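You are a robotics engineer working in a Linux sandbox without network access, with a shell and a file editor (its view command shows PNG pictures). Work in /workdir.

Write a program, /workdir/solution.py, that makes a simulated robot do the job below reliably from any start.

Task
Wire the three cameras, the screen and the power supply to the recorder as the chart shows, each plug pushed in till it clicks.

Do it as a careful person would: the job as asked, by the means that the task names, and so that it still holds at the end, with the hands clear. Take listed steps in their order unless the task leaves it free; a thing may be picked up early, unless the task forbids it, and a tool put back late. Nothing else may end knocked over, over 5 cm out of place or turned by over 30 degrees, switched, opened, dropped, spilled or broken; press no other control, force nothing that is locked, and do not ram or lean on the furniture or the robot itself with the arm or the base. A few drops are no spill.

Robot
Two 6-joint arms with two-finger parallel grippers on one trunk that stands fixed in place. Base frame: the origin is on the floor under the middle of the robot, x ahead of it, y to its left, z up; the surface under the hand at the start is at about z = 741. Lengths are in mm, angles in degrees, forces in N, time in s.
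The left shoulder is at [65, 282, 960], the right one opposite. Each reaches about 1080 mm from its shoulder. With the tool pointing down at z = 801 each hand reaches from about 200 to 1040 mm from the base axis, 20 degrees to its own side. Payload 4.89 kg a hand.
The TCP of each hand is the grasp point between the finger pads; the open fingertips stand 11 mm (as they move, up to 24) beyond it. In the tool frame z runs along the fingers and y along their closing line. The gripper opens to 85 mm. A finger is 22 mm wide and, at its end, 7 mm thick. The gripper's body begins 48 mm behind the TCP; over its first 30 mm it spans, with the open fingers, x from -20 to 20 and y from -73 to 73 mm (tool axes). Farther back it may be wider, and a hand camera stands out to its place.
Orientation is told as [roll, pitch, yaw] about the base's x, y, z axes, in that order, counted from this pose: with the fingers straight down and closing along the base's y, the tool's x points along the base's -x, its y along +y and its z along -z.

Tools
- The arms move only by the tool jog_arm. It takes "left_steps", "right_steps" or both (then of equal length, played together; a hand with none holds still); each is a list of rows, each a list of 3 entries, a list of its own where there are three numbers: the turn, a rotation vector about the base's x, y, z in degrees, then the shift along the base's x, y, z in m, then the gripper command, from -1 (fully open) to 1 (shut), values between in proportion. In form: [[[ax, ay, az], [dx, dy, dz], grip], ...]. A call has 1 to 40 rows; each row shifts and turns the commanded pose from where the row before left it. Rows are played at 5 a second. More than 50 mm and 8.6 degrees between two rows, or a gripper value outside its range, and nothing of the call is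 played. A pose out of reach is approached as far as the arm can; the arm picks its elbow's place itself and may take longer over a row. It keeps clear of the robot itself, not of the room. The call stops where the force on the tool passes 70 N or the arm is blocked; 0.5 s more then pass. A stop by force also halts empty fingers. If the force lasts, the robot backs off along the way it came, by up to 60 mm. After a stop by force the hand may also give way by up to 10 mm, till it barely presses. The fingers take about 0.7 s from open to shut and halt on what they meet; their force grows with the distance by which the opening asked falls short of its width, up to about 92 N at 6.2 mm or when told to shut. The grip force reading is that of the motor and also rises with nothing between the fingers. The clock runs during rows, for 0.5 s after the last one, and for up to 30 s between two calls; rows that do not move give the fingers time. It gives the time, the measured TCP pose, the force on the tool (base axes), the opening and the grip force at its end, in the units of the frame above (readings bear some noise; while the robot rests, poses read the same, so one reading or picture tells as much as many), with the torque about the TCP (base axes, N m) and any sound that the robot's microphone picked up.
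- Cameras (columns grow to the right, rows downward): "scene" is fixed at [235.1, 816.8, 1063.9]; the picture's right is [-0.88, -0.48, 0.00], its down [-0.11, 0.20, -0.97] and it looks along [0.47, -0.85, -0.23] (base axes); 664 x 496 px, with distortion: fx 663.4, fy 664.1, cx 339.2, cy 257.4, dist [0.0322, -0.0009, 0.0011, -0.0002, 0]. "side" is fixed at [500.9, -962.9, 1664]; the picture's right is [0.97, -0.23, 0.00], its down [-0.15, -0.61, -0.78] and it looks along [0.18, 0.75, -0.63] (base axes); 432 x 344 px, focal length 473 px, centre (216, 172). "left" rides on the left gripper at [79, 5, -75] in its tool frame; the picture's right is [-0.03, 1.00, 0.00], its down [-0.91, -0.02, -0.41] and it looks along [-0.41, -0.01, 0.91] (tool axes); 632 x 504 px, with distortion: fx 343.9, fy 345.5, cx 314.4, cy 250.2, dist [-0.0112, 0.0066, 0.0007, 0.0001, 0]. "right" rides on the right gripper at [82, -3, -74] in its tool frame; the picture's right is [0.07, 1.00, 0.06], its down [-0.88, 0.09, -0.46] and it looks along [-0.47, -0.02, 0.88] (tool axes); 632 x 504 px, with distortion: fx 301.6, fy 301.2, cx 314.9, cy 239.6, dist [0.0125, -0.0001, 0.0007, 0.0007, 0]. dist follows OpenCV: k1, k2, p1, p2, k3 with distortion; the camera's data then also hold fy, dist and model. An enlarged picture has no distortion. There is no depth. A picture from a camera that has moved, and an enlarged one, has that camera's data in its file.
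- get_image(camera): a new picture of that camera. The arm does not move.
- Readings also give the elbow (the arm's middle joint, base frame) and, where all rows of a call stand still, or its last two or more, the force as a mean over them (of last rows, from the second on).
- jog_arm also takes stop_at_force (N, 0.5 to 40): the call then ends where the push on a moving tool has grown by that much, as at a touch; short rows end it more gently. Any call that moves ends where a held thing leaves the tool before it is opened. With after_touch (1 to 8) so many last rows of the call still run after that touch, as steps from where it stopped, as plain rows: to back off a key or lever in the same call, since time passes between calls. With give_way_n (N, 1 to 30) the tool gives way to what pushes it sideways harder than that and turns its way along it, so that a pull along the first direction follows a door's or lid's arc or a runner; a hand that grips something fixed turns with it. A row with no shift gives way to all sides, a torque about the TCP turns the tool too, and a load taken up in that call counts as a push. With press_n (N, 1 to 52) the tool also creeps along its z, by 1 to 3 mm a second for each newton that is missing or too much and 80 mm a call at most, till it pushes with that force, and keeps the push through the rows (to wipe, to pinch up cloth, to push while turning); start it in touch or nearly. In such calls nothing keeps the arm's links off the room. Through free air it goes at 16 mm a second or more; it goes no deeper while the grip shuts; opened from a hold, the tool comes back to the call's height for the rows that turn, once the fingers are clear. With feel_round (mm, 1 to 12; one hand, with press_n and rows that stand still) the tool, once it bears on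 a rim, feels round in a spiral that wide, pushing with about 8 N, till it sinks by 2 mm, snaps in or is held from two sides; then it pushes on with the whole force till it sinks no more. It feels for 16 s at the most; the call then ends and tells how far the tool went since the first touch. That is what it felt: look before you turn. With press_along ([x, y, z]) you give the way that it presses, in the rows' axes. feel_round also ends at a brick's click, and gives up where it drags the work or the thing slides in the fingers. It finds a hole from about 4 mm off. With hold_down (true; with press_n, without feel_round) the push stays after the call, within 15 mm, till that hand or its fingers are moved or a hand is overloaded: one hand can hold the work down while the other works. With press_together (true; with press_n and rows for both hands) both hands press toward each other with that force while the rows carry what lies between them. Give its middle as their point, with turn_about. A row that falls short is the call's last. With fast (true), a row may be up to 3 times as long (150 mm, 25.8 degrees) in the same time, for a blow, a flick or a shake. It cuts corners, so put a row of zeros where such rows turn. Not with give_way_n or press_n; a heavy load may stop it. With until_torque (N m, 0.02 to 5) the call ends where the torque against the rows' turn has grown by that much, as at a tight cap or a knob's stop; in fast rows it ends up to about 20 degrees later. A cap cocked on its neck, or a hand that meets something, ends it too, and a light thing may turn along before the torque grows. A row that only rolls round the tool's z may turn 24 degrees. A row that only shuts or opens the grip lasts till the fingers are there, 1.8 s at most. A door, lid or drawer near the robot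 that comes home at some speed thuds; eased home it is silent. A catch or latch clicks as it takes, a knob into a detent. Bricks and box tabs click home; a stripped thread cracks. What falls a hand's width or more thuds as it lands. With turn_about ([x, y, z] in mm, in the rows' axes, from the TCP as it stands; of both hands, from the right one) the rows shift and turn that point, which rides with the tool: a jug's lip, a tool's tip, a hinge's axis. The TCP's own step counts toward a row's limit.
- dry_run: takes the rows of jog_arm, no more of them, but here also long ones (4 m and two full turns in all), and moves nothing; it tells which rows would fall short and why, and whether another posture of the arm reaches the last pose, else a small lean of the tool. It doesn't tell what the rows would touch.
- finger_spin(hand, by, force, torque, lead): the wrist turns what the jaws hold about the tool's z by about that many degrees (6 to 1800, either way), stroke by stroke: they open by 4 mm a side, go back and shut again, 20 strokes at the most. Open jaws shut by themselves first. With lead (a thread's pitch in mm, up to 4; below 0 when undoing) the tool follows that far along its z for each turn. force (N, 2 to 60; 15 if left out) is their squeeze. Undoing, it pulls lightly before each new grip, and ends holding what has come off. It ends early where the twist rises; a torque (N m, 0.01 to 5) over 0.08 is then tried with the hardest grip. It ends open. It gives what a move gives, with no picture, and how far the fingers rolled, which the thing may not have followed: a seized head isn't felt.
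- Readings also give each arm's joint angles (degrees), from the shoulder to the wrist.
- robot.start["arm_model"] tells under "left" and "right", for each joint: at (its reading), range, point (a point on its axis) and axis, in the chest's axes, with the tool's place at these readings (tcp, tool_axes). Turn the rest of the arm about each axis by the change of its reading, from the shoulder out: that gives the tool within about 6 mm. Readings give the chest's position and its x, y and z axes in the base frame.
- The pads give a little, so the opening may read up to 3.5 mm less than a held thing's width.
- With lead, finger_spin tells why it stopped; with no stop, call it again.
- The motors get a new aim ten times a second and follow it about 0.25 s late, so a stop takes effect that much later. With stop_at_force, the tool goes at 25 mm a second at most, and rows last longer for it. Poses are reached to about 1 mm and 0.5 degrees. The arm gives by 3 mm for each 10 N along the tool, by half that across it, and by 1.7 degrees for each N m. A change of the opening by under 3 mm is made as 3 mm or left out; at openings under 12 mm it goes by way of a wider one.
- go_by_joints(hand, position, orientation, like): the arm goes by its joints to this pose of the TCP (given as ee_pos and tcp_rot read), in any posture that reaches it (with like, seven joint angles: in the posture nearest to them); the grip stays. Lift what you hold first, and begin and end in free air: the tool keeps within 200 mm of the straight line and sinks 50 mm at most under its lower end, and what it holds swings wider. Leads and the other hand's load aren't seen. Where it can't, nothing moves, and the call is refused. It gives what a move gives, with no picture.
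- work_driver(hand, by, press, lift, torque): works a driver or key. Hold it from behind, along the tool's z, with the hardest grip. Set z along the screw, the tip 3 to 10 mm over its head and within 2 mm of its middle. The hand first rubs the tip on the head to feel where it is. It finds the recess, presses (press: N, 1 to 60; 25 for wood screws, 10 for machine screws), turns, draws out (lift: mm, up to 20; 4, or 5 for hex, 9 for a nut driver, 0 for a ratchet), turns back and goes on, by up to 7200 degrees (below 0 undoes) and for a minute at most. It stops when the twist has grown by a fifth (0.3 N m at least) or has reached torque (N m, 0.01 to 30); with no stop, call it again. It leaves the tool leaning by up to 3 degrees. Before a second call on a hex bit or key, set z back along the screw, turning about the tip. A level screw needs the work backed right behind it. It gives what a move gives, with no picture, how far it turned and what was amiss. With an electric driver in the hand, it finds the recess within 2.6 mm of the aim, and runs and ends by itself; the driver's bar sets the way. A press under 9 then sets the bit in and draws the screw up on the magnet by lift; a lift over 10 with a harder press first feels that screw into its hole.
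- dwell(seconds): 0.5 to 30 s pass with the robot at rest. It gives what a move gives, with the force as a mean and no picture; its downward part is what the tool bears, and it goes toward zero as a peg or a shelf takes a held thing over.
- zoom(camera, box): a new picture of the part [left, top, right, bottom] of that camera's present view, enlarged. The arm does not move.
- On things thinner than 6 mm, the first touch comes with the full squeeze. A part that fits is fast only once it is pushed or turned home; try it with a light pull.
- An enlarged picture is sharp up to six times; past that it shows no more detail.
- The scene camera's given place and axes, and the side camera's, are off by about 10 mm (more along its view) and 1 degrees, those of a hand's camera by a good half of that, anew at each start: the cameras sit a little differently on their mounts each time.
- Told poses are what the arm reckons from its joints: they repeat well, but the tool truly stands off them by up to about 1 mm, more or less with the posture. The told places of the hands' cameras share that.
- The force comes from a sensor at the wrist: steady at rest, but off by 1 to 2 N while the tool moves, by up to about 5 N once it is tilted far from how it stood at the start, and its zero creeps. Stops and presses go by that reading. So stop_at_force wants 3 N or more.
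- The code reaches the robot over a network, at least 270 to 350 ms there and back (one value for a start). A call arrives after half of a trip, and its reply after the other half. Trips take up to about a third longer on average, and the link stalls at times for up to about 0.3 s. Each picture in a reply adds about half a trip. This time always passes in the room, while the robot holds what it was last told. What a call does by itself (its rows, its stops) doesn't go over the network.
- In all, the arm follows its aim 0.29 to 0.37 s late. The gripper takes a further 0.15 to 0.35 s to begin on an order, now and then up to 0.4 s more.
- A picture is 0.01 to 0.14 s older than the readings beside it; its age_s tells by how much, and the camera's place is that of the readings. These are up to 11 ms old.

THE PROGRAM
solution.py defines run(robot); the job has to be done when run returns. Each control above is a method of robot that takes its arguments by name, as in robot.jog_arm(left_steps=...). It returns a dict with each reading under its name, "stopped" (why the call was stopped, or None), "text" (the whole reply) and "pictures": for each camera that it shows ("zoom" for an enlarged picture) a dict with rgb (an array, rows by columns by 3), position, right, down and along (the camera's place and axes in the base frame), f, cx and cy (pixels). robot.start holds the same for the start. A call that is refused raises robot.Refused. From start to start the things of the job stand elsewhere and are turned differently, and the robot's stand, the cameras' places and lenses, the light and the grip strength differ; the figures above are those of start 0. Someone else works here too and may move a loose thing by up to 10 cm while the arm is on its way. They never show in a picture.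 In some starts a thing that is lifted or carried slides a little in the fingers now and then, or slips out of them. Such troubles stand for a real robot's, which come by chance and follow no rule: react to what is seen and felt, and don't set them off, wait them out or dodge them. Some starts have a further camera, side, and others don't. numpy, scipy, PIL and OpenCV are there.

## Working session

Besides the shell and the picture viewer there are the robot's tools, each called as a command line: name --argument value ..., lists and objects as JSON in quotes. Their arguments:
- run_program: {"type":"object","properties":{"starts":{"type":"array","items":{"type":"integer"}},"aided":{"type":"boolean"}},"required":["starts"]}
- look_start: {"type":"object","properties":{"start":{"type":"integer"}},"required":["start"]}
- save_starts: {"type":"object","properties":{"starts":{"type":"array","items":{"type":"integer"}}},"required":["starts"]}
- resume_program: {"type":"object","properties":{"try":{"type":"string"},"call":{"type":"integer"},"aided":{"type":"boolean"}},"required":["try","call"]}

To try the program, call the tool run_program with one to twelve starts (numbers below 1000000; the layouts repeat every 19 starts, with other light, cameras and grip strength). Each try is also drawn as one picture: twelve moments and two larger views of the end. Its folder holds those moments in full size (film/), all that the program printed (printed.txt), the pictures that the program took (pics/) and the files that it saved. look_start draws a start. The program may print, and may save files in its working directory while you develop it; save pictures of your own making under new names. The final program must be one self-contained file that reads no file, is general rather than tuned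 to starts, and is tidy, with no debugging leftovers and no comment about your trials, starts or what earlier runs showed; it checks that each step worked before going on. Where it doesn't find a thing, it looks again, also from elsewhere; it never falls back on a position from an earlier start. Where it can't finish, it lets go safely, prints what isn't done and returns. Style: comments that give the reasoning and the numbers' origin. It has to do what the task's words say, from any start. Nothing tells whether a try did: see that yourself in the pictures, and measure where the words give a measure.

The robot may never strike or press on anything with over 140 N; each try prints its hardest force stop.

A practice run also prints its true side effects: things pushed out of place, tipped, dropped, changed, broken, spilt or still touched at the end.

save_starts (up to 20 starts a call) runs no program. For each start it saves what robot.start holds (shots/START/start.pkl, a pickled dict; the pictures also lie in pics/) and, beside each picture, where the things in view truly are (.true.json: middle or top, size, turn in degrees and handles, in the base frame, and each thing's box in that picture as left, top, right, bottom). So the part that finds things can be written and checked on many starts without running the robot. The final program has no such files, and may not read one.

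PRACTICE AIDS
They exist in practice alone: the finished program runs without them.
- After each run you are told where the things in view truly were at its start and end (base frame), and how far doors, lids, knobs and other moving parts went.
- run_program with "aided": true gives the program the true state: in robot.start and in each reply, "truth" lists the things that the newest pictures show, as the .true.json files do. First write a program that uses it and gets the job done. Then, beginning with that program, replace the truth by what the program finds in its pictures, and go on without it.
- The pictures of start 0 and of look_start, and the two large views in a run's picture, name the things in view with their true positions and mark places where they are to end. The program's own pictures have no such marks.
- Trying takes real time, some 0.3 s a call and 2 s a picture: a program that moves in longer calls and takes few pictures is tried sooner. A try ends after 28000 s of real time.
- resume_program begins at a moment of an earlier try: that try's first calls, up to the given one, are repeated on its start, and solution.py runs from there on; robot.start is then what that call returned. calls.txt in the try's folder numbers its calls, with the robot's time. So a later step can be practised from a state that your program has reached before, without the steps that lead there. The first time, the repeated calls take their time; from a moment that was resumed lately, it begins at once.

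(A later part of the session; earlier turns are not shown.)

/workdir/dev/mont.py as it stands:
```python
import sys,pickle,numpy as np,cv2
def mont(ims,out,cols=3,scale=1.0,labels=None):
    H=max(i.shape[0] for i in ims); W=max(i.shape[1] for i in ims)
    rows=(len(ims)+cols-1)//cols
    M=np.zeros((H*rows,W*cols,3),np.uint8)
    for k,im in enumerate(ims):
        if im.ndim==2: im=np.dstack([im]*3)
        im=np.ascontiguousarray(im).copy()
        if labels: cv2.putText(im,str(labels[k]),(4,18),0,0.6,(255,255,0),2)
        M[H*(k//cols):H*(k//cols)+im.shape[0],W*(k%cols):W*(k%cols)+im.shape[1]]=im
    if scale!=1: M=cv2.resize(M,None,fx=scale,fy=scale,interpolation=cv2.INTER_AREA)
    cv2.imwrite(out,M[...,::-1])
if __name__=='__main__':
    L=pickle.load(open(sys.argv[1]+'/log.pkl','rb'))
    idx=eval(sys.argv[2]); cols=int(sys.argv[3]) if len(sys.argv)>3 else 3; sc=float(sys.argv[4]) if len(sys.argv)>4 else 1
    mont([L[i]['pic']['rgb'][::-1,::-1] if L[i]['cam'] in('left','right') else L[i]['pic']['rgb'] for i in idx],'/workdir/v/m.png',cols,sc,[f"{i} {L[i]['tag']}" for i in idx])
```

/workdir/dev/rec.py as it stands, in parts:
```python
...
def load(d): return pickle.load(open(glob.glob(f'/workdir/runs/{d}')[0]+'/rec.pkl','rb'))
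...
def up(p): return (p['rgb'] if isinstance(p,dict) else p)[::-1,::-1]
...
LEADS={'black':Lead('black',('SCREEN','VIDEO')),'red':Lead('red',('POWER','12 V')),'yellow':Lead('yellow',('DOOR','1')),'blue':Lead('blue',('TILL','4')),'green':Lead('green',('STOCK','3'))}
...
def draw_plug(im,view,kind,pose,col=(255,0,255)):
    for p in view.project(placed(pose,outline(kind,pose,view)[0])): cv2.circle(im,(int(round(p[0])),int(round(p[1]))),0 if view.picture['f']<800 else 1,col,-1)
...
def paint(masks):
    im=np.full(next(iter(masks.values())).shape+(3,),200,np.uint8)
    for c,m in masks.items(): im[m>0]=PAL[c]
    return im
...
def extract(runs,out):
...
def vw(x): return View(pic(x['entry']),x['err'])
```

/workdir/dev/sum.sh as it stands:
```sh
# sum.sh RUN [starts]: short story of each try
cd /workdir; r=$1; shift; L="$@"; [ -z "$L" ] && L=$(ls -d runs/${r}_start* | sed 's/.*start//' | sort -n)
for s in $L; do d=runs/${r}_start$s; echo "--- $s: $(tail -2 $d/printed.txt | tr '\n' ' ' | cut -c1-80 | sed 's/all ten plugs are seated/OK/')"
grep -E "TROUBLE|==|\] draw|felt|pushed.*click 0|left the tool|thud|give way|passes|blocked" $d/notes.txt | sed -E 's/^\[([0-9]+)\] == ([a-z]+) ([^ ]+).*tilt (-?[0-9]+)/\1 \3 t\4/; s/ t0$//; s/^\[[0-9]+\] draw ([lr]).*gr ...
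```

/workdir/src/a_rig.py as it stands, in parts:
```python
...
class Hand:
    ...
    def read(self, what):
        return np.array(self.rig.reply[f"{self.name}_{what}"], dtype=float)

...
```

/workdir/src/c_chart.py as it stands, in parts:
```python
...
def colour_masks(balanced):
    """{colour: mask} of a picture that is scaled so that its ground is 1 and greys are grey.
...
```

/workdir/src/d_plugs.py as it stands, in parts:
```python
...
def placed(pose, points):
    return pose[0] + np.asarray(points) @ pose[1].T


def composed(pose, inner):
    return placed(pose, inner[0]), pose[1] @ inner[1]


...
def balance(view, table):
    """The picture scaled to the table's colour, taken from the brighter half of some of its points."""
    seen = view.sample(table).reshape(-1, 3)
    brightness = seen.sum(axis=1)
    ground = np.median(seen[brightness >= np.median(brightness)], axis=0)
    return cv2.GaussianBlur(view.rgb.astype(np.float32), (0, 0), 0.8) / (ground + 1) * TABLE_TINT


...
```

run_program --starts '[9,14,16,1,5,7,8,10]' --aided true

```text
start 9: the program ran to its end; ended at 785 s after 508 calls; force stops 0; side effects: none; picture: runs/011_start9/film.png
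truly, at the start (base frame, mm): red lead middle [699.0, 248.0, 752.0]; red plug middle [833.0, 283.0, 755.0], turned -86.0 degrees; red plug middle [782.0, 304.0, 754.0], turned -46.0 degrees; black lead middle [698.0, 75.0, 750.0]; black plug middle [782.0, 103.0, 754.0], turned -108.0 degrees; black plug middle [848.0, 90.0, 754.0], turned -62.0 degrees; yellow lead middle [673.0, -58.0, 752.0]; yellow plug middle [812.0, -7.0, 755.0], turned -80.0 degrees; yellow plug middle [777.0, -36.0, 755.0], turned -57.0 degrees; blue lead middle [649.0, -173.0, 750.0]; blue plug middle [778.0, -140.0, 755.0], turned -78.0 degrees; blue plug middle [771.0, -165.0, 755.0], turned -78.0 degrees; green lead middle [683.0, -290.0, 751.0]; green plug middle [819.0, -330.0, 755.0], turned -124.0 degrees; green plug middle [764.0, -385.0, 755.0], turned -119.0 degrees
truly, at the end (base frame, mm): red lead middle [761.0, 259.0, 767.0]; red plug middle [884.0, 378.0, 788.0], turned -93.0 degrees; red plug middle [867.0, 123.0, 788.0], turned -94.0 degrees; black lead middle [748.0, 174.0, 765.0]; black plug middle [874.0, 238.0, 788.0], turned -94.0 degrees; black plug middle [864.0, 75.0, 787.0], turned -94.0 degrees; yellow lead middle [732.0, -68.0, 767.0]; yellow plug middle [862.0, 20.0, 788.0], turned -94.0 degrees; yellow plug middle [851.0, -166.0, 788.0], turned -94.0 degrees; blue lead middle [726.0, -162.0, 764.0]; blue plug middle [856.0, -85.0, 788.0], turned -93.0 degrees; blue plug middle [845.0, -251.0, 788.0], turned -94.0 degrees; green lead middle [737.0, -187.0, 771.0]; green plug middle [858.0, -49.0, 788.0], turned -94.0 degrees; green plug middle [840.0, -336.0, 788.0], turned -94.0 degrees
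all ten plugs are seated
real 1038 cpu 58

start 14: the program ran to its end; ended at 924 s after 644 calls; force stops 0; side effects: none; picture: runs/011_start14/film.png
truly, at the start (base frame, mm): red lead middle [621.0, 319.0, 743.0]; red plug middle [789.0, 324.0, 747.0], turned -97.0 degrees; red plug middle [684.0, 231.0, 747.0], turned -135.0 degrees; black lead middle [559.0, 116.0, 744.0]; black plug middle [696.0, 123.0, 747.0], turned -101.0 degrees; black plug middle [668.0, 69.0, 747.0], turned -97.0 degrees; yellow lead middle [569.0, -8.0, 745.0]; yellow plug middle [695.0, -55.0, 748.0], turned -119.0 degrees; yellow plug middle [659.0, -102.0, 748.0], turned -125.0 degrees; blue lead middle [521.0, -191.0, 743.0]; blue plug middle [640.0, -210.0, 748.0], turned -146.0 degrees; blue plug middle [612.0, -316.0, 748.0], turned -132.0 degrees; green lead middle [546.0, -368.0, 743.0]; green plug middle [660.0, -354.0, 748.0], turned -98.0 degrees; green plug middle [684.0, -413.0, 748.0], turned -107.0 degrees
truly, at the end (base frame, mm): red lead middle [643.0, 135.0, 757.0]; red plug middle [768.0, 255.0, 780.0], turned -95.0 degrees; red plug middle [744.0, 1.0, 780.0], turned -95.0 degrees; black lead middle [630.0, 24.0, 756.0]; black plug middle [755.0, 115.0, 780.0], turned -95.0 degrees; black plug middle [739.0, -47.0, 780.0], turned -94.0 degrees; yellow lead middle [614.0, -157.0, 757.0]; yellow plug middle [736.0, -102.0, 780.0], turned -95.0 degrees; yellow plug middle [719.0, -288.0, 780.0], turned -96.0 degrees; blue lead middle [596.0, -280.0, 754.0]; blue plug middle [727.0, -206.0, 780.0], turned -95.0 degrees; blue plug middle [711.0, -372.0, 780.0], turned -96.0 degrees; green lead middle [606.0, -309.0, 759.0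]; green plug middle [730.0, -171.0, 780.0], turned -95.0 degrees; green plug middle [703.0, -457.0, 780.0], turned -96.0 degrees
all ten plugs are seated
real 1266 cpu 78

start 16: the program ran to its end; ended at 770 s after 502 calls; force stops 0; side effects: none; picture: runs/011_start16/film.png
truly, at the start (base frame, mm): red lead middle [589.0, 229.0, 744.0]; red plug middle [634.0, 307.0, 746.0], turned -97.0 degrees; red plug middle [753.0, 255.0, 746.0], turned -93.0 degrees; black lead middle [544.0, 127.0, 742.0]; black plug middle [681.0, 172.0, 746.0], turned -98.0 degrees; black plug middle [660.0, 68.0, 746.0], turned -111.0 degrees; yellow lead middle [571.0, -81.0, 743.0]; yellow plug middle [664.0, -19.0, 747.0], turned -32.0 degrees; yellow plug middle [705.0, -145.0, 747.0], turned -102.0 degrees; blue lead middle [468.0, -155.0, 746.0]; blue plug middle [556.0, -154.0, 747.0], turned -129.0 degrees; blue plug middle [607.0, -152.0, 749.0], turned -122.0 degrees; green lead middle [546.0, -279.0, 743.0]; green plug middle [695.0, -335.0, 747.0], turned -127.0 degrees; green plug middle [600.0, -337.0, 747.0], turned -68.0 degrees
truly, at the end (base frame, mm): red lead middle [652.0, 219.0, 758.0]; red plug middle [777.0, 346.0, 780.0], turned -94.0 degrees; red plug middle [756.0, 91.0, 780.0], turned -94.0 degrees; black lead middle [636.0, 122.0, 756.0]; black plug middle [765.0, 206.0, 780.0], turned -95.0 degrees; black plug middle [752.0, 44.0, 780.0], turned -95.0 degrees; yellow lead middle [621.0, -84.0, 756.0]; yellow plug middle [750.0, -11.0, 780.0], turned -94.0 degrees; yellow plug middle [735.0, -197.0, 780.0], turned -95.0 degrees; blue lead middle [611.0, -180.0, 758.0]; blue plug middle [741.0, -116.0, 780.0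], turned -95.0 degrees; blue plug middle [728.0, -282.0, 780.0], turned -96.0 degrees; green lead middle [622.0, -212.0, 758.0]; green plug middle [744.0, -81.0, 780.0], turned -95.0 degrees; green plug middle [721.0, -367.0, 779.0], turned -95.0 degrees
all ten plugs are seated
real 1083 cpu 56

start 1: the program ran to its end; ended at 2274 s after 1543 calls; force stops 0; side effects: none; picture: runs/011_start1/film.png
truly, at the start (base frame, mm): red lead middle [690.0, 415.0, 747.0]; red plug middle [828.0, 429.0, 751.0], turned -111.0 degrees; red plug middle [772.0, 281.0, 751.0], turned -144.0 degrees; black lead middle [708.0, 168.0, 748.0]; black plug middle [831.0, 115.0, 751.0], turned -134.0 degrees; black plug middle [784.0, 70.0, 751.0], turned -122.0 degrees; yellow lead middle [636.0, 79.0, 749.0]; yellow plug middle [733.0, -7.0, 752.0], turned -149.0 degrees; yellow plug middle [691.0, -44.0, 752.0], turned -148.0 degrees; blue lead middle [601.0, -237.0, 748.0]; blue plug middle [710.0, -159.0, 752.0], turned -64.0 degrees; blue plug middle [730.0, -215.0, 752.0], turned -69.0 degrees; green lead middle [550.0, -352.0, 748.0]; green plug middle [661.0, -332.0, 752.0], turned -102.0 degrees; green plug middle [690.0, -386.0, 752.0], turned -91.0 degrees
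truly, at the end (base frame, mm): red lead middle [692.0, 370.0, 747.0]; red plug middle [832.0, 425.0, 753.0], turned -81.0 degrees; red plug middle [796.0, 258.0, 751.0], turned -119.0 degrees; black lead middle [733.0, 84.0, 762.0]; black plug middle [856.0, 192.0, 784.0], turned -95.0 degrees; black plug middle [840.0, 30.0, 784.0], turned -95.0 degrees; yellow lead middle [709.0, -89.0, 763.0]; yellow plug middle [836.0, -24.0, 784.0], turned -96.0 degrees; yellow plug middle [818.0, -210.0, 784.0], turned -96.0 degrees; blue lead middle [694.0, -203.0, 760.0]; blue plug middle [826.0, -129.0, 784.0], turned -95.0 degrees; blue plug middle [810.0, -295.0, 784.0], turned -96.0 degrees; green lead middle [705.0, -229.0, 765.0]; green plug middle [830.0, -94.0, 784.0], turned -95.0 degrees; green plug middle [802.0, -380.0, 784.0], turned -96.0 degrees
red lead: the plug did not go into POWER
red lead: the plug did not go into POWER
red lead: the plug did not go into POWER
red lead: the plug did not go into POWER
red lead: the plug did not go into POWER
red lead: the plug did not go into POWER
red lead: the plug did not go into POWER
red lead: the plug did not go into POWER
red lead: the plug did not go into POWER
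red lead: the plug did not go into POWER
red lead: the plug did not go into POWER
red lead: the plug did not go into POWER
red lead: the plug did not go into POWER
red lead: the plug did not go into POWER
red lead: the plug did not go into POWER
red lead: the plug did not go into POWER
red lead: the plug did not go into POWER
red lead: the plug did not go into POWER
not plugged in: 12 V, POWER
real 2973 cpu 156

start 5: the program ran to its end; ended at 834 s after 505 calls; force stops 0; side effects: none; picture: runs/011_start5/film.png
truly, at the start (base frame, mm): red lead middle [527.0, 257.0, 748.0]; red plug middle [569.0, 376.0, 752.0], turned -40.0 degrees; red plug middle [687.0, 287.0, 752.0], turned -73.0 degrees; black lead middle [592.0, 138.0, 748.0]; black plug middle [671.0, 165.0, 752.0], turned -114.0 degrees; black plug middle [731.0, 181.0, 752.0], turned -47.0 degrees; yellow lead middle [594.0, 11.0, 748.0]; yellow plug middle [750.0, 59.0, 753.0], turned -76.0 degrees; yellow plug middle [675.0, 25.0, 753.0], turned -66.0 degrees; blue lead middle [647.0, -73.0, 750.0]; blue plug middle [770.0, -98.0, 753.0], turned -118.0 degrees; blue plug middle [752.0, -162.0, 753.0], turned -124.0 degrees; green lead middle [482.0, -230.0, 743.0]; green plug middle [619.0, -228.0, 753.0], turned -130.0 degrees; green plug middle [581.0, -276.0, 753.0], turned -61.0 degrees
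truly, at the end (base frame, mm): red lead middle [636.0, 311.0, 762.0]; red plug middle [737.0, 453.0, 785.0], turned -84.0 degrees; red plug middle [761.0, 199.0, 785.0], turned -85.0 degrees; black lead middle [635.0, 226.0, 762.0]; black plug middle [750.0, 313.0, 785.0], turned -85.0 degrees; black plug middle [766.0, 151.0, 785.0], turned -85.0 degrees; yellow lead middle [659.0, -9.0, 763.0]; yellow plug middle [773.0, 96.0, 785.0], turned -84.0 degrees; yellow plug middle [791.0, -90.0, 785.0], turned -85.0 degrees; blue lead middle [667.0, -106.0, 761.0]; blue plug middle [783.0, -8.0, 785.0], turned -84.0 degrees; blue plug middle [799.0, -174.0, 785.0], turned -85.0 degrees; green lead middle [682.0, -130.0, 767.0]; green plug middle [780.0, 27.0, 785.0], turned -84.0 degrees; green plug middle [807.0, -259.0, 785.0], turned -85.0 degrees
all ten plugs are seated
real 1086 cpu 52

start 7: the program ran to its end; ended at 696 s after 458 calls; force stops 0; side effects: none; picture: runs/011_start7/film.png
truly, at the start (base frame, mm): red lead middle [515.0, 257.0, 743.0]; red plug middle [572.0, 380.0, 745.0], turned -32.0 degrees; red plug middle [638.0, 306.0, 745.0], turned -33.0 degrees; black lead middle [582.0, 162.0, 742.0]; black plug middle [704.0, 206.0, 745.0], turned -95.0 degrees; black plug middle [706.0, 124.0, 745.0], turned -57.0 degrees; yellow lead middle [587.0, 26.0, 741.0]; yellow plug middle [673.0, 64.0, 746.0], turned -93.0 degrees; yellow plug middle [747.0, 30.0, 746.0], turned -82.0 degrees; blue lead middle [626.0, -165.0, 741.0]; blue plug middle [695.0, -55.0, 746.0], turned -35.0 degrees; blue plug middle [753.0, -110.0, 746.0], turned -40.0 degrees; green lead middle [678.0, -358.0, 741.0]; green plug middle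 [748.0, -267.0, 746.0], turned -84.0 degrees; green plug middle [838.0, -345.0, 746.0], turned -75.0 degrees
truly, at the end (base frame, mm): red lead middle [634.0, 293.0, 758.0]; red plug middle [732.0, 426.0, 778.0], turned -83.0 degrees; red plug middle [761.0, 173.0, 778.0], turned -84.0 degrees; black lead middle [669.0, 187.0, 767.0]; black plug middle [748.0, 287.0, 778.0], turned -83.0 degrees; black plug middle [765.0, 125.0, 778.0], turned -83.0 degrees; yellow lead middle [661.0, -31.0, 756.0]; yellow plug middle [774.0, 71.0, 778.0], turned -83.0 degrees; yellow plug middle [795.0, -115.0, 778.0], turned -84.0 degrees; blue lead middle [671.0, -127.0, 754.0]; blue plug middle [786.0, -33.0, 778.0], turned -83.0 degrees; blue plug middle [804.0, -200.0, 778.0], turned -84.0 degrees; green lead middle [688.0, -159.0, 760.0]; green plug middle [782.0, 2.0, 778.0], turned -84.0 degrees; green plug middle [814.0, -284.0, 778.0], turned -84.0 degrees
all ten plugs are seated
real 941 cpu 53

start 8: the program ran to its end; ended at 720 s after 461 calls; force stops 0; side effects: none; picture: runs/011_start8/film.png
truly, at the start (base frame, mm): red lead middle [540.0, 221.0, 741.0]; red plug middle [649.0, 345.0, 745.0], turned -35.0 degrees; red plug middle [642.0, 221.0, 745.0], turned -54.0 degrees; black lead middle [637.0, 213.0, 741.0]; black plug middle [716.0, 259.0, 745.0], turned -121.0 degrees; black plug middle [764.0, 218.0, 745.0], turned -61.0 degrees; yellow lead middle [653.0, -2.0, 741.0]; yellow plug middle [766.0, 67.0, 746.0], turned -78.0 degrees; yellow plug middle [793.0, -28.0, 746.0], turned -95.0 degrees; blue lead middle [703.0, -218.0, 742.0]; blue plug middle [786.0, -116.0, 746.0], turned -53.0 degrees; blue plug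 middle [823.0, -164.0, 746.0], turned -53.0 degrees; green lead middle [655.0, -301.0, 741.0]; green plug middle [777.0, -251.0, 746.0], turned -81.0 degrees; green plug middle [786.0, -310.0, 746.0], turned -81.0 degrees
truly, at the end (base frame, mm): red lead middle [693.0, 260.0, 757.0]; red plug middle [791.0, 400.0, 778.0], turned -83.0 degrees; red plug middle [822.0, 147.0, 778.0], turned -83.0 degrees; black lead middle [699.0, 168.0, 755.0]; black plug middle [808.0, 261.0, 778.0], turned -83.0 degrees; black plug middle [828.0, 99.0, 778.0], turned -83.0 degrees; yellow lead middle [725.0, -59.0, 755.0]; yellow plug middle [837.0, 44.0, 778.0], turned -83.0 degrees; yellow plug middle [859.0, -140.0, 778.0], turned -84.0 degrees; blue lead middle [735.0, -151.0, 754.0]; blue plug middle [849.0, -60.0, 778.0], turned -82.0 degrees; blue plug middle [869.0, -225.0, 778.0], turned -84.0 degrees; green lead middle [753.0, -179.0, 757.0]; green plug middle [845.0, -25.0, 778.0], turned -83.0 degrees; green plug middle [880.0, -310.0, 779.0], turned -83.0 degrees
all ten plugs are seated
real 980 cpu 52

start 10: the program ran to its end; ended at 878 s after 620 calls; force stops 0; side effects: none; picture: runs/011_start10/film.png
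truly, at the start (base frame, mm): red lead middle [688.0, 218.0, 747.0]; red plug middle [833.0, 215.0, 750.0], turned -97.0 degrees; red plug middle [777.0, 126.0, 750.0], turned -116.0 degrees; black lead middle [583.0, 146.0, 747.0]; black plug middle [733.0, 95.0, 750.0], turned -101.0 degrees; black plug middle [641.0, 63.0, 750.0], turned -121.0 degrees; yellow lead middle [630.0, 2.0, 747.0]; yellow plug middle [776.0, -9.0, 751.0], turned -104.0 degrees; yellow plug middle [732.0, -36.0, 751.0], turned -91.0 degrees; blue lead middle [616.0, -255.0, 747.0]; blue plug middle [747.0, -251.0, 751.0], turned -101.0 degrees; blue plug middle [735.0, -310.0, 751.0], turned -101.0 degrees; green lead middle [521.0, -313.0, 748.0]; green plug middle [647.0, -338.0, 752.0], turned -124.0 degrees; green plug middle [610.0, -430.0, 751.0], turned -129.0 degrees
truly, at the end (base frame, mm): red lead middle [712.0, 185.0, 761.0]; red plug middle [839.0, 295.0, 784.0], turned -96.0 degrees; red plug middle [810.0, 42.0, 785.0], turned -97.0 degrees; black lead middle [692.0, 89.0, 761.0]; black plug middle [823.0, 156.0, 784.0], turned -96.0 degrees; black plug middle [804.0, -6.0, 783.0], turned -97.0 degrees; yellow lead middle [665.0, -147.0, 762.0]; yellow plug middle [800.0, -61.0, 784.0], turned -96.0 degrees; yellow plug middle [778.0, -246.0, 784.0], turned -97.0 degrees; blue lead middle [657.0, -220.0, 761.0]; blue plug middle [787.0, -165.0, 784.0], turned -96.0 degrees; blue plug middle [769.0, -331.0, 784.0], turned -97.0 degrees; green lead middle [665.0, -262.0, 762.0]; green plug middle [792.0, -130.0, 784.0], turned -97.0 degrees; green plug middle [759.0, -415.0, 784.0], turned -97.0 degrees
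all ten plugs are seated
real 1215 cpu 78
```

```bash
cd /workdir && sh dev/sum.sh 011 5 7 8 9 10 14 16; grep -A8 "== red" runs/011_start1/notes.txt | head -24 | cut -c1-200; grep -h "\] hold" runs/011_start*/notes.txt | awk -F'[][]' '{split($4,a," "); if (a[2]>6||a[2]<-4||a[1]>2.5||a[1]<-1.5) print}' | head -20
```

```text
--- 5: OK real 1086 cpu 52 
137 TILL,170 4,205 1,239 DOOR,271 STOCK,304 3,DRAW8,319 3,353 VIDEO,384 SCREEN,414 12,445 POWER,
--- 7: OK real 941 cpu 53 
144 TILL,172 4,202 1,232 DOOR,260 STOCK,289 3,319 VIDEO,[331] felt [ 2.3 0.5 -0.3] [-1. 0.2 0.2],349 SCREEN,376 POWER,403 12,
--- 8: OK real 980 cpu 52 
146 TILL,175 4,204 1,236 DOOR,265 3,293 STOCK,323 SCREEN,349 VIDEO,376 POWER,404 12,
--- 9: OK real 1038 cpu 58 
147 4,DRAW-45,163 4,192 TILL,220 DOOR,250 1,279 STOCK,308 3,DRAW-37,324 3,354 VIDEO,DRAW-37,370 VIDEO,396 SCREEN,423 POWER,450 12,
--- 10: OK real 1215 cpu 78 
262 TILL,291 4,320 1,350 DOOR,DRAW-5,365 DOOR,393 STOCK,423 3,DRAW-37,[428] left the tool,[429] left the tool,440 3,471 SCREEN,497 VIDEO,524 POWER,552 12,DRAW-37,567 12,
--- 14: OK real 1266 cpu 78 
280 4,309 TILL,337 1,366 DOOR,396 STOCK,DRAW-41,[401] left the tool,[402] left the tool,[403] left the tool,413 STOCK,DRAW-49,429 STOCK,[441] felt [7.4 0.1 0.8] [-0.5 -0.3 0.4],457 3,DRAW-5,473 3,503 SCREEN,531 VIDEO,[543] felt [ 3.1 -0.5 -0.2] [-0.9 0.1 -0.8],561 POWER,589 12,
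--- 16: OK real 1083 cpu 56 
144 TILL,173 4,202 DOOR,DRAW-74,218 DOOR,247 1,276 STOCK,304 3,DRAW-5,322 3,DRAW-5,338 3,368 SCREEN,395 VIDEO,422 POWER,449 12,
[828] == red POWER left [828. 428. 751.] -21 off [0.1, -0.9, -0.5, 0.0, 0.0, 0.1] crowd False clear True tilt 0
[832] width 13.3 short [-0.   1.2 -0.4]
[834] hold [-4.5 22.5] fit [1.4, -1.2, -4.5, -37.4, 15.0, 0.2]
[836]   jog 1007.2 ('l', [817.2, 433.5, 772.2], [0.1, -20.1, -20.9], 'F', [-0.9, -1.6, 0.3], 'w', 12.8) ['stopped in row 13 (left hand): guard']
[839] TROUBLE the plug did not go into POWER
[846] == red POWER left [828. 429. 751.] -17 off [0.3, -0.6, -0.5, 0.0, 0.0, -0.2] crowd False clear True tilt 16
[850] width 12.8 short [ 0.9 -0.3 -0.1]
[852] hold [-7.  11.9] fit [-0.7, -1.1, -3.2, -27.2, 0.0, 0.2]
[857] entered [ 2.8  0.1 -0.8] [-9.5  1.5 -0.2]
[865] pushed [-54.7   4.8   1.6] click 0
[875] pushed [-57.6   6.2  -0.3] click 0
[881] TROUBLE the plug did not go into POWER
[884] in socket POWER 0.0 [-12.3  -2.3   0. ]
[887] in socket POWER 0.0 [-11.9  -2.1   0. ]
[894] == red POWER left [828. 429. 751.] -13 off [-0.5, -1.5, -0.5, 0.0, 0.0, -0.1] crowd False clear True tilt 0
[898] width 13.3 short [ 0.7 -0.9  0.4]
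[900] hold [-4.4 23.1] fit [1.1, -0.6, -4.6, -38.2, 15.0, 0.1]
[904] TROUBLE the plug did not go into POWER
[911] == red POWER left [828. 427. 751.] -12 off [0.4, -0.5, -0.5, 0.0, 0.0, 0.1] crowd False clear True tilt 16
[915] width 12.8 short [ 0.8 -0.6  0.1]
[917] hold [-7.1 11.4] fit [-0.1, -0.6, -3.2, -26.8, -1.0, 0.1]
[922] entered [ 3.   0.1 -0.6] [-7.5  0.5 -0.6]
[931] pushed [-55.5   6.2  -0.5] click 0
[941] pushed [-53.7   6.1  -1.2] click 0
[834] hold [-4.5 22.5] fit [1.4, -1.2, -4.5, -37.4, 15.0, 0.2]
[852] hold [-7.  11.9] fit [-0.7, -1.1, -3.2, -27.2, 0.0, 0.2]
[900] hold [-4.4 23.1] fit [1.1, -0.6, -4.6, -38.2, 15.0, 0.1]
[917] hold [-7.1 11.4] fit [-0.1, -0.6, -3.2, -26.8, -1.0, 0.1]
[998] hold [-4.5 22.5] fit [1.6, -0.4, -4.4, -37.7, 15.0, 0.1]
[1015] hold [-7.2 10.9] fit [-0.9, -0.7, -3.5, -26.3, -1.0, -0.6]
[1066] hold [-3.9 24.8] fit [3.1, -0.5, -6.1, -39.8, 3.0, 0.2]
[1083] hold [-6.7 13.5] fit [0.2, -0.7, -5.3, -29.1, -14.0, -0.4]
[1136] hold [-4.2 23.9] fit [3.3, -0.4, -6.5, -39.2, 3.0, -0.4]
[1153] hold [-6.8 12.8] fit [1.0, -0.6, -5.4, -28.1, -14.0, -0.4]
[1240] hold [-4.  24.4] fit [2.9, -1.1, -6.7, -39.7, 3.0, -0.5]
[1257] hold [-6.5 14.3] fit [0.6, -0.7, -5.0, -29.5, -14.0, -0.7]
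[1311] hold [-4.1 24.2] fit [2.9, -0.6, -6.8, -39.7, 3.0, -0.6]
[1328] hold [-6.6 13.9] fit [0.9, -0.3, -5.6, -29.1, -14.0, -0.7]
[1383] hold [-4.1 24.3] fit [2.8, -0.8, -6.1, -39.1, 3.0, -0.5]
[1400] hold [-6.7 13.5] fit [1.7, -1.3, -5.6, -28.5, -14.0, 0.4]
[1485] hold [-4.1 24.3] fit [2.9, -1.1, -6.9, -39.4, 3.0, -0.8]
[1502] hold [-6.6 13.7] fit [1.1, -1.3, -5.4, -28.9, -14.0, -0.7]
```

```bash
cd /workdir && cat > dev/h1.py <<'E'
exec(open('/workdir/dev/rec.py').read())
if not os.path.exists('/workdir/v/H11.pkl'):
    extract([f'011_start{s}' for s in (1,5,7,8,9,10,14,16)],'/workdir/v/D11.pkl')
    D=pickle.load(open('/workdir/v/D11.pkl','rb'))
    pickle.dump([x for x in D if x['tag']=='hold'],open('/workdir/v/H11.pkl','wb'))
D=pickle.load(open('/workdir/v/H11.pkl','rb'))
ims=[];im2=[];lab=[]
for x in D:
    if (x['run'],x['n']) not in [('011_start1',834),('011_start1',852),('011_start1',1066)]: continue
    lead=LEADS[x['colour']]; view=vw(x); expected=composed(x['pose'],x['held'])
    below = placed(expected, [list(product(range(-36, -21, 2), range(-20, 21, 2), [-18]))])
    masks = colour_masks(balance(view, below)); seen = view, np.float32(masks[lead.colour]), lead.kind
    im=paint(masks); draw_plug(im,view,lead.kind,expected); ims.append(cv2.resize(up(im),(260,200))); lab.append(str(x['n'])); im2.append(cv2.resize(up(view.rgb),(260,200)))
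mont(ims+im2,'/workdir/v/a.png',6,1,lab+lab)
E
python dev/h1.py; grep -v -E "calib" runs/011_start1/notes.txt | head -42 | cut -c1-130;  grep -E "calib" runs/011_start1/notes.txt | awk '{k=$2 $3; if(k!=p && NR>1) print l; p=k; l=$0} END{print l}'
```

```text
[3] lines [(382.0, ([857.,  58., 741.]), -6.3), (186.0, ([1061.,   35.,  741.]), -5.6), (114.0, ([924.,  41., 741.]), -6.5), (406.
[9] scan 200 ['1', 'VIDEO', '12 V', 'SCREEN', 'POWER']
[15] scan -200 ['STOCK', 'TILL', 'DOOR', '4', '3', '1', '2', 'VIDEO', '12 V']
[103] both {}
[143] both {}
[149] scan 200 ['VIDEO', '12 V', 'SCREEN', 'POWER']
[155] scan -200 ['STOCK', 'TILL', 'DOOR', '4', '3', '2', '1', 'VIDEO', '12 V']
[243] both {}
[278] both {}
[281] lines [(396.0, ([853.,  48., 741.]), -6.1), (224.0, ([1052., -123.,  741.]), -6.4), (180.0, ([1030.,  186.,  741.]), -6.2), 
[287] scan 200 ['VIDEO', '12 V', 'SCREEN', 'POWER']
[293] scan -200 ['STOCK', 'TILL', 'DOOR', '4', '3', '1', '2', 'VIDEO', '12 V']
[381] both {}
[426] both {}
[432] scan 200 ['2', '1', 'VIDEO', '12 V', 'SCREEN', 'POWER']
[438] scan -200 ['STOCK', 'TILL', 'DOOR', '4', '3', '2', '1', 'VIDEO']
[499] both {}
[546] both {'2': ([-0.3, -0.7,  0.4]), '1': ([-0.3, -0.6,  0.6]), 'VIDEO': ([-0.3, -0.8,  0.9])}
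[550] bar red ['POWER', '12 V']
[552] bar yellow ['DOOR', '1']
[554] bar green ['STOCK', '3']
[556] bar blue ['TILL', '4']
[558] bar black ['SCREEN', 'VIDEO']
[560] bar black [None, None]
[567] == blue TILL right [ 727. -217.  752.] 21 off [-1.5, -0.5, -0.5, 0.0, 0.0, 0.1] crowd False clear True tilt 0
[570]   jog 514.7 ('r', [716.1, -219.2, 770.4], [-0.1, -20.2, 21.4], 'F', [-0.2, 0.2, 2.6], 'w', 24.1) ['stopped in row 13 (right 
[572] width 17.1 short [-0.7  1.5 -0.1]
[574] hold [0.5 0.5] fit [-0.9, -0.0, 0.4, -15.7, 15.0, -0.6]
[576] sight TILL [ 0.03  0.36 -0.28]
[579] entered [3.9 0.1 0.4] [-6.   0.6  3. ]
[586] pushed [-23.    0.4   2.4] click 1
[596] == blue 4 right [ 708. -160.  752.] 27 off [-0.9, 0.1, -0.5, 0.0, 0.0, 0.6] crowd False clear True tilt 0
[600] width 16.8 short [-0.   0.1 -0.2]
[602] hold [0.4 0.5] fit [-0.6, 0.5, -0.2, -15.5, 15.0, -0.5]
[604] sight 4 [0.02 0.23 0.14]
[607] entered [3.8 0.3 0.4] [-7.  -0.2  0.8]
[614] pushed [-23.    1.6   3.6] click 1
[624] == yellow 1 right [731.  -6. 752.] -59 off [-0.2, -0.8, -0.5, 0.0, 0.0, -0.3] crowd False clear True tilt 0
[628] width 16.8 short [-0.2 -0.1 -0.1]
[630] hold [-0.2 -3.9] fit [-0.3, 0.2, -0.0, -10.9, 12.0, 0.3]
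[632] sight 1 [0.09 0.95 0.17]
[635] entered [3.7 0.1 0.2] [-7.4 -0.8  3.2]
[103] calib right 9 [-1.4  10.81 12.65  0.13 -0.24  0.26] 0.09 [0, 9, 9, 9, 9, 9, 9, 9, 8]
[143] calib left 7 [-12.67   2.05   5.2    0.15  -0.13  -0.52] 0.131 [7, 7, 7, 7, 5]
[243] calib right 9 [-2.17 11.15 13.01  0.11 -0.16  0.36] 0.107 [0, 9, 9, 9, 9, 9, 9, 9, 7]
[278] calib left 7 [-13.83   1.73   5.87   0.05  -0.01  -0.57] 0.218 [7, 7, 7, 7]
[381] calib right 9 [-2.15 11.   13.23  0.22 -0.04  0.18] 0.123 [0, 9, 9, 9, 9, 9, 9, 9, 8]
[426] calib left 9 [-12.76   2.48   6.51   0.17  -0.13  -0.57] 0.135 [9, 9, 0, 9]
[499] calib right 7 [-1.92 10.6  12.71  0.15 -0.16  0.16] 0.13 [5, 7, 7, 7, 7, 7, 7, 7]
[546] calib left 7 [-13.36   1.96   5.31   0.1   -0.04  -0.43] 0.1 [7, 7, 7, 7, 7, 5]
```

View /workdir/v/a.png

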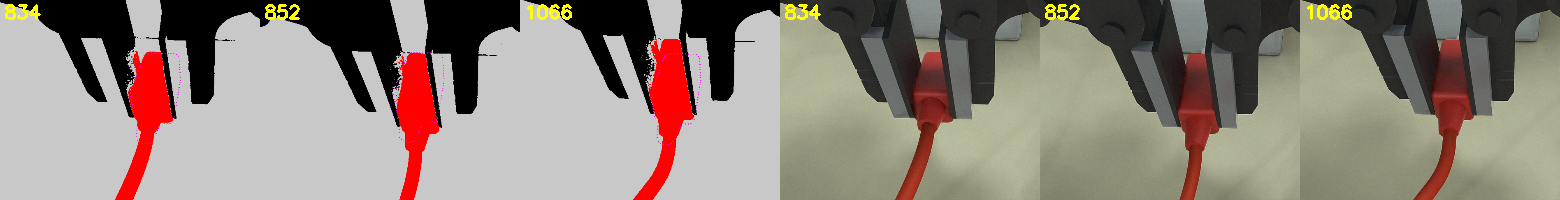

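```bash
cd /workdir && sed -n '/^def find_mouths/,/^def measure_row/p' src/b_row.py; python - <<'E'
import pickle,glob,numpy as np
Y=[]
for f in glob.glob('/workdir/shots/*/start.pkl'):
    s=pickle.load(open(f,'rb'))
    for h in('left','right'): Y.append(np.array(s['pictures'][h]['position'])-s[h+'_ee_pos'])
Y=np.array(Y); print(len(Y),Y.mean(0).round(),Y.std(0).round(),Y.min(0).round(),Y.max(0).round())
E
```

```text
def find_mouths(view, row, middle, width, height, kind):
    """Middles of the sockets of a kind in a window on the devices' fronts, the clearest first.

    A mouth mirrors whatever lies before it, but it is always darker than its metal frame.
    """
    scale = 8
    grid = row.front_grid(middle, width, height, scale)
    grey = cv2.GaussianBlur(view.sample(grid).mean(axis=2), (0, 0), 1.3)
    down, right = np.gradient(np.log(grey + 10) * scale)
    points, normals = mouth_outline(kind)
    score = view.shows(grid, 2).astype(np.float32)
    for side, slope in zip(points, (right, down, -right, -down)):
        # A frame's edge brightens by 50 % a mm or more, grain by under 10 %. The dilation
        # allows for the few percent that the scale is off before calibration.
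        edge = cv2.dilate(np.clip((slope - 0.1) / 0.2, 0, 1).astype(np.float32), np.ones((5, 5)))
        score *= np.mean([np.roll(edge, -np.round(p * scale).astype(int), (1, 0)) for p in side], axis=0)
    score = cv2.GaussianBlur(score, (0, 0), 1.0)
    points, normals, found = points.reshape(-1, 2), normals.reshape(-1, 2), []
    steps = np.arange(-7, 7.1, 0.25)
    while score.max() > 0.45:
        spot = np.unravel_index(score.argmax(), score.shape)
        peak = score.max()  # DEV
        cv2.circle(score, (int(spot[1]), int(spot[0])), 5 * scale, 0, -1)
        profiles = lookup(grey, spot[::-1] + points[:, None] * scale + steps[:, None] * normals[:, None])
        offsets = steps[ndimage.gaussian_filter1d(profiles, 3, axis=1, order=1).argmax(axis=1)] / scale
        terms = np.hstack([normals, normals ** 2])  # the outline may shift and grow
        fit = least_squares(lambda x: terms @ x - offsets, np.zeros(4), loss="soft_l1", f_scale=0.1)
        NOTE('mouth', kind.mouth, grid[spot].round(1), round(float(peak), 2), fit.x.round(2), np.median(np.abs(fit.fun)).round(3), level=2)  # DEV
        if np.median(np.abs(fit.fun)) < 0.15:
            place = grid[spot] - fit.x[0] * leftward(row.heading) - fit.x[1] * UP
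            # A mouth that looks too wide is that much nearer than the window.
            found.append(view.eye + (place - view.eye) / (1 + 2 * fit.x[2] / kind.mouth[0]))
    return found


def scan_fronts(hand, row, station, sockets):
    """Add the labelled sockets within 250 mm of a station along the row."""
    for offset in (-200, -100, 0, 100, 200):
        middle = row.point(station + offset, height=SOCKET_HEIGHT)
        view = hand.look(row.front_grid(middle + 10 * UP, 170, 80, 0.1))
        if view is None:
            continue
        # Before calibration the fronts' distance may be off by a tenth.
        for reach, kind in product((1.0, 0.92, 1.08), KINDS):
            for place in find_mouths(view, row, view.eye + reach * (middle - view.eye), 126, 56, kind):
                if all(np.linalg.norm(place - known) > 15 for known in sockets.values()):
                    label = read_label(view, row, place, kind.labels)
                    if label:
                        sockets.setdefault(label, place)


def find_sockets(rig):
    """Yields a row and, for each hand, {label: place} as its uncalibrated camera has them."""
    for attempt, row in enumerate(row_guesses(rig)):
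        seen = {hand: {} for hand in rig.hands}
        axes = tool_axes(pitch=-32 - 3 * (attempt % 3), yaw=row.heading)
        for station in (200, -200, 380, -380, 20, -20):
            hand = rig.left if station > 0 else rig.right
            rig.bring(hand, hand.viewpoint(row.point(station, height=SOCKET_HEIGHT), 340, axes))
            scan_fronts(hand, row, station, seen[hand])
            NOTE('scan', station, list(seen[hand]))  # DEV
            labels = {*seen[rig.left], *seen[rig.right]}
            complete = labels == set(KIND_OF_SOCKET) and min(map(len, seen.values())) >= 3
            if complete:
                yield row, seen
            if complete or not labels:
                break


def adjust(sightings, places):
    """Bundle adjustment: the mount's error and the places that fit (label, view, pixel) best."""
    labels = sorted({label for label, _, _ in sightings})
    start = np.concatenate([np.zeros(6)] + [places[label] for label in labels])
    # Weak priors (6 mm and 0.6 degrees for the mount) keep it solvable from few views.
    weights = 0.1 / np.array([6.0] * 3 + [0.6] * 3 + [15.0] * 3 * len(labels))

    def misses(x):
        out = []
        for label, picture, pixel in sightings:
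            view, place = View(picture, x[:6]), x[6 + 3 * labels.index(label):][:3]
            out.append((view.project(place) - pixel) * np.linalg.norm(place - view.eye) / picture["f"])
        return np.concatenate(out + [(x - start) * weights])

    fit = least_squares(misses, least_squares(misses, start).x, loss="cauchy", f_scale=0.3)
    miss = np.percentile(np.abs(fit.fun[:2 * len(sightings)]), 80)
    return fit.x[:6], dict(zip(labels, fit.x[6:].reshape(-1, 3))), miss


def calibrate(hand, row, places):
    """Find the camera's true mount from views of some sockets. Their exact places, or none.

    The mount shows only when the hand turns, so the views differ about all three axes.
    """
    places, sightings = dict(places), []
    views = ((300, 0, -35, 0), (300, 0, -50, 0), (290, 20, -35, 0), (290, 0, -32, 28), (340, 0, -18, 0),
             (290, 0, -32, -28), (290, -20, -35, 0), (320, 12, -42, -15), (320, -12, -42, 15))
    for count, (distance, roll, pitch, yaw) in enumerate(views, 1):
        middle = np.mean(list(places.values()), axis=0)
        axes = tool_axes(roll, pitch, row.heading + yaw)
        hand.rig.bring(hand, hand.viewpoint(middle, distance, axes, slant=min(52 + pitch, 22)))
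        for label, place in places.items():
            window = (50, 40) if count < 4 else (32, 24)
            view = hand.look(row.front_grid(place, *window, 0.5)) if hand.past_fingers(place) else None
            found = find_mouths(view, row, place, *window, KIND_OF_SOCKET[label]) if view else []
            if found:
                nearest = min(found, key=lambda mouth: np.linalg.norm(mouth - place))
                sightings.append((label, view.picture, view.project(nearest)))
        if count < 3 or not sightings:
            continue
        hand.mount_error, fitted, miss = adjust(sightings, places)
        places.update(fitted)
        seen = [sum(label == sighting[0] for sighting in sightings) for label in places]
        NOTE('calib', hand.name, count, hand.mount_error.round(2), round(miss, 3), seen)  # DEV
        if count >= 7 and miss < 0.4 and min(seen) >= 3:
            return places
    hand.mount_error = np.zeros(6)
    return {}


def measure_row(rig):
80 [-81.  -0.  76.] [3. 3. 2.] [-88.  -7.  71.] [-75.   6.  80.]
```

```bash
cd /workdir && for s in 10 14; do grep -E "calib|scan|both" runs/011_start$s/notes.txt | awk '{k=$2 $3; if(k!=p && NR>1) print l; p=k; l=$0} END{print l}' | grep -v "both {}" | cut -c1-150; done
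```

```text
[9] scan 200 ['VIDEO', '12 V', 'SCREEN', 'POWER']
[15] scan -200 ['STOCK', 'TILL', 'DOOR', '4', '3', '2', '1', 'VIDEO', '12 V']
[83] calib right 7 [ -1.08   1.37 -10.91   0.31   0.67   0.37] 0.124 [4, 7, 7, 7, 7, 7, 7, 7, 7]
[128] calib left 9 [ 0.48 -0.24 15.06  0.07  0.32  0.41] 0.143 [9, 9, 0, 9]
[134] scan 200 ['VIDEO', '12 V', 'SCREEN', 'POWER']
[140] scan -200 ['STOCK', 'TILL', 'DOOR', '4', '3', '2', '1', 'VIDEO', '12 V']
[208] calib right 7 [ -0.81   0.64 -10.5    0.29   0.7    0.28] 0.13 [4, 7, 7, 7, 7, 7, 7, 7, 7]
[243] calib left 7 [ 0.29 -0.3  15.32  0.01  0.33  0.38] 0.134 [7, 7, 7, 7]
[243] both {'VIDEO': ([ 0.1, -0. ,  0.4]), '12 V': ([ 0.2, -0. ,  0.4])}
[9] scan 200 ['VIDEO', '12 V', '1', 'SCREEN', 'POWER']
[15] scan -200 ['STOCK', 'TILL', 'DOOR', '4', '3', '2', '1', 'VIDEO', '12 V']
[83] calib right 7 [ 0.44  2.09  7.32 -0.08  0.29 -0.51] 0.133 [4, 7, 7, 7, 7, 7, 7, 7, 7]
[137] calib left 9 [ 1.15  2.36 -3.27 -0.41 -0.21 -0.38] 0.083 [9, 9, 0, 9, 9]
[143] scan 200 ['VIDEO', '12 V', '1', 'SCREEN', 'POWER']
[149] scan -200 ['STOCK', 'TILL', 'DOOR', '4', '1', '2', '3', 'VIDEO', '12 V']
[217] calib right 7 [ 1.46  1.51  7.91 -0.08  0.17 -0.49] 0.143 [5, 7, 7, 7, 7, 7, 7, 7, 7]
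[259] calib left 7 [ 1.33  1.99 -1.44 -0.38 -0.29 -0.31] 0.127 [7, 7, 7, 7, 7]
[259] both {'VIDEO': ([0.6, 0.2, 0.1]), '12 V': ([0.7, 0.3, 0.1]), '1': ([0.3, 0.2, 0.3])}
```

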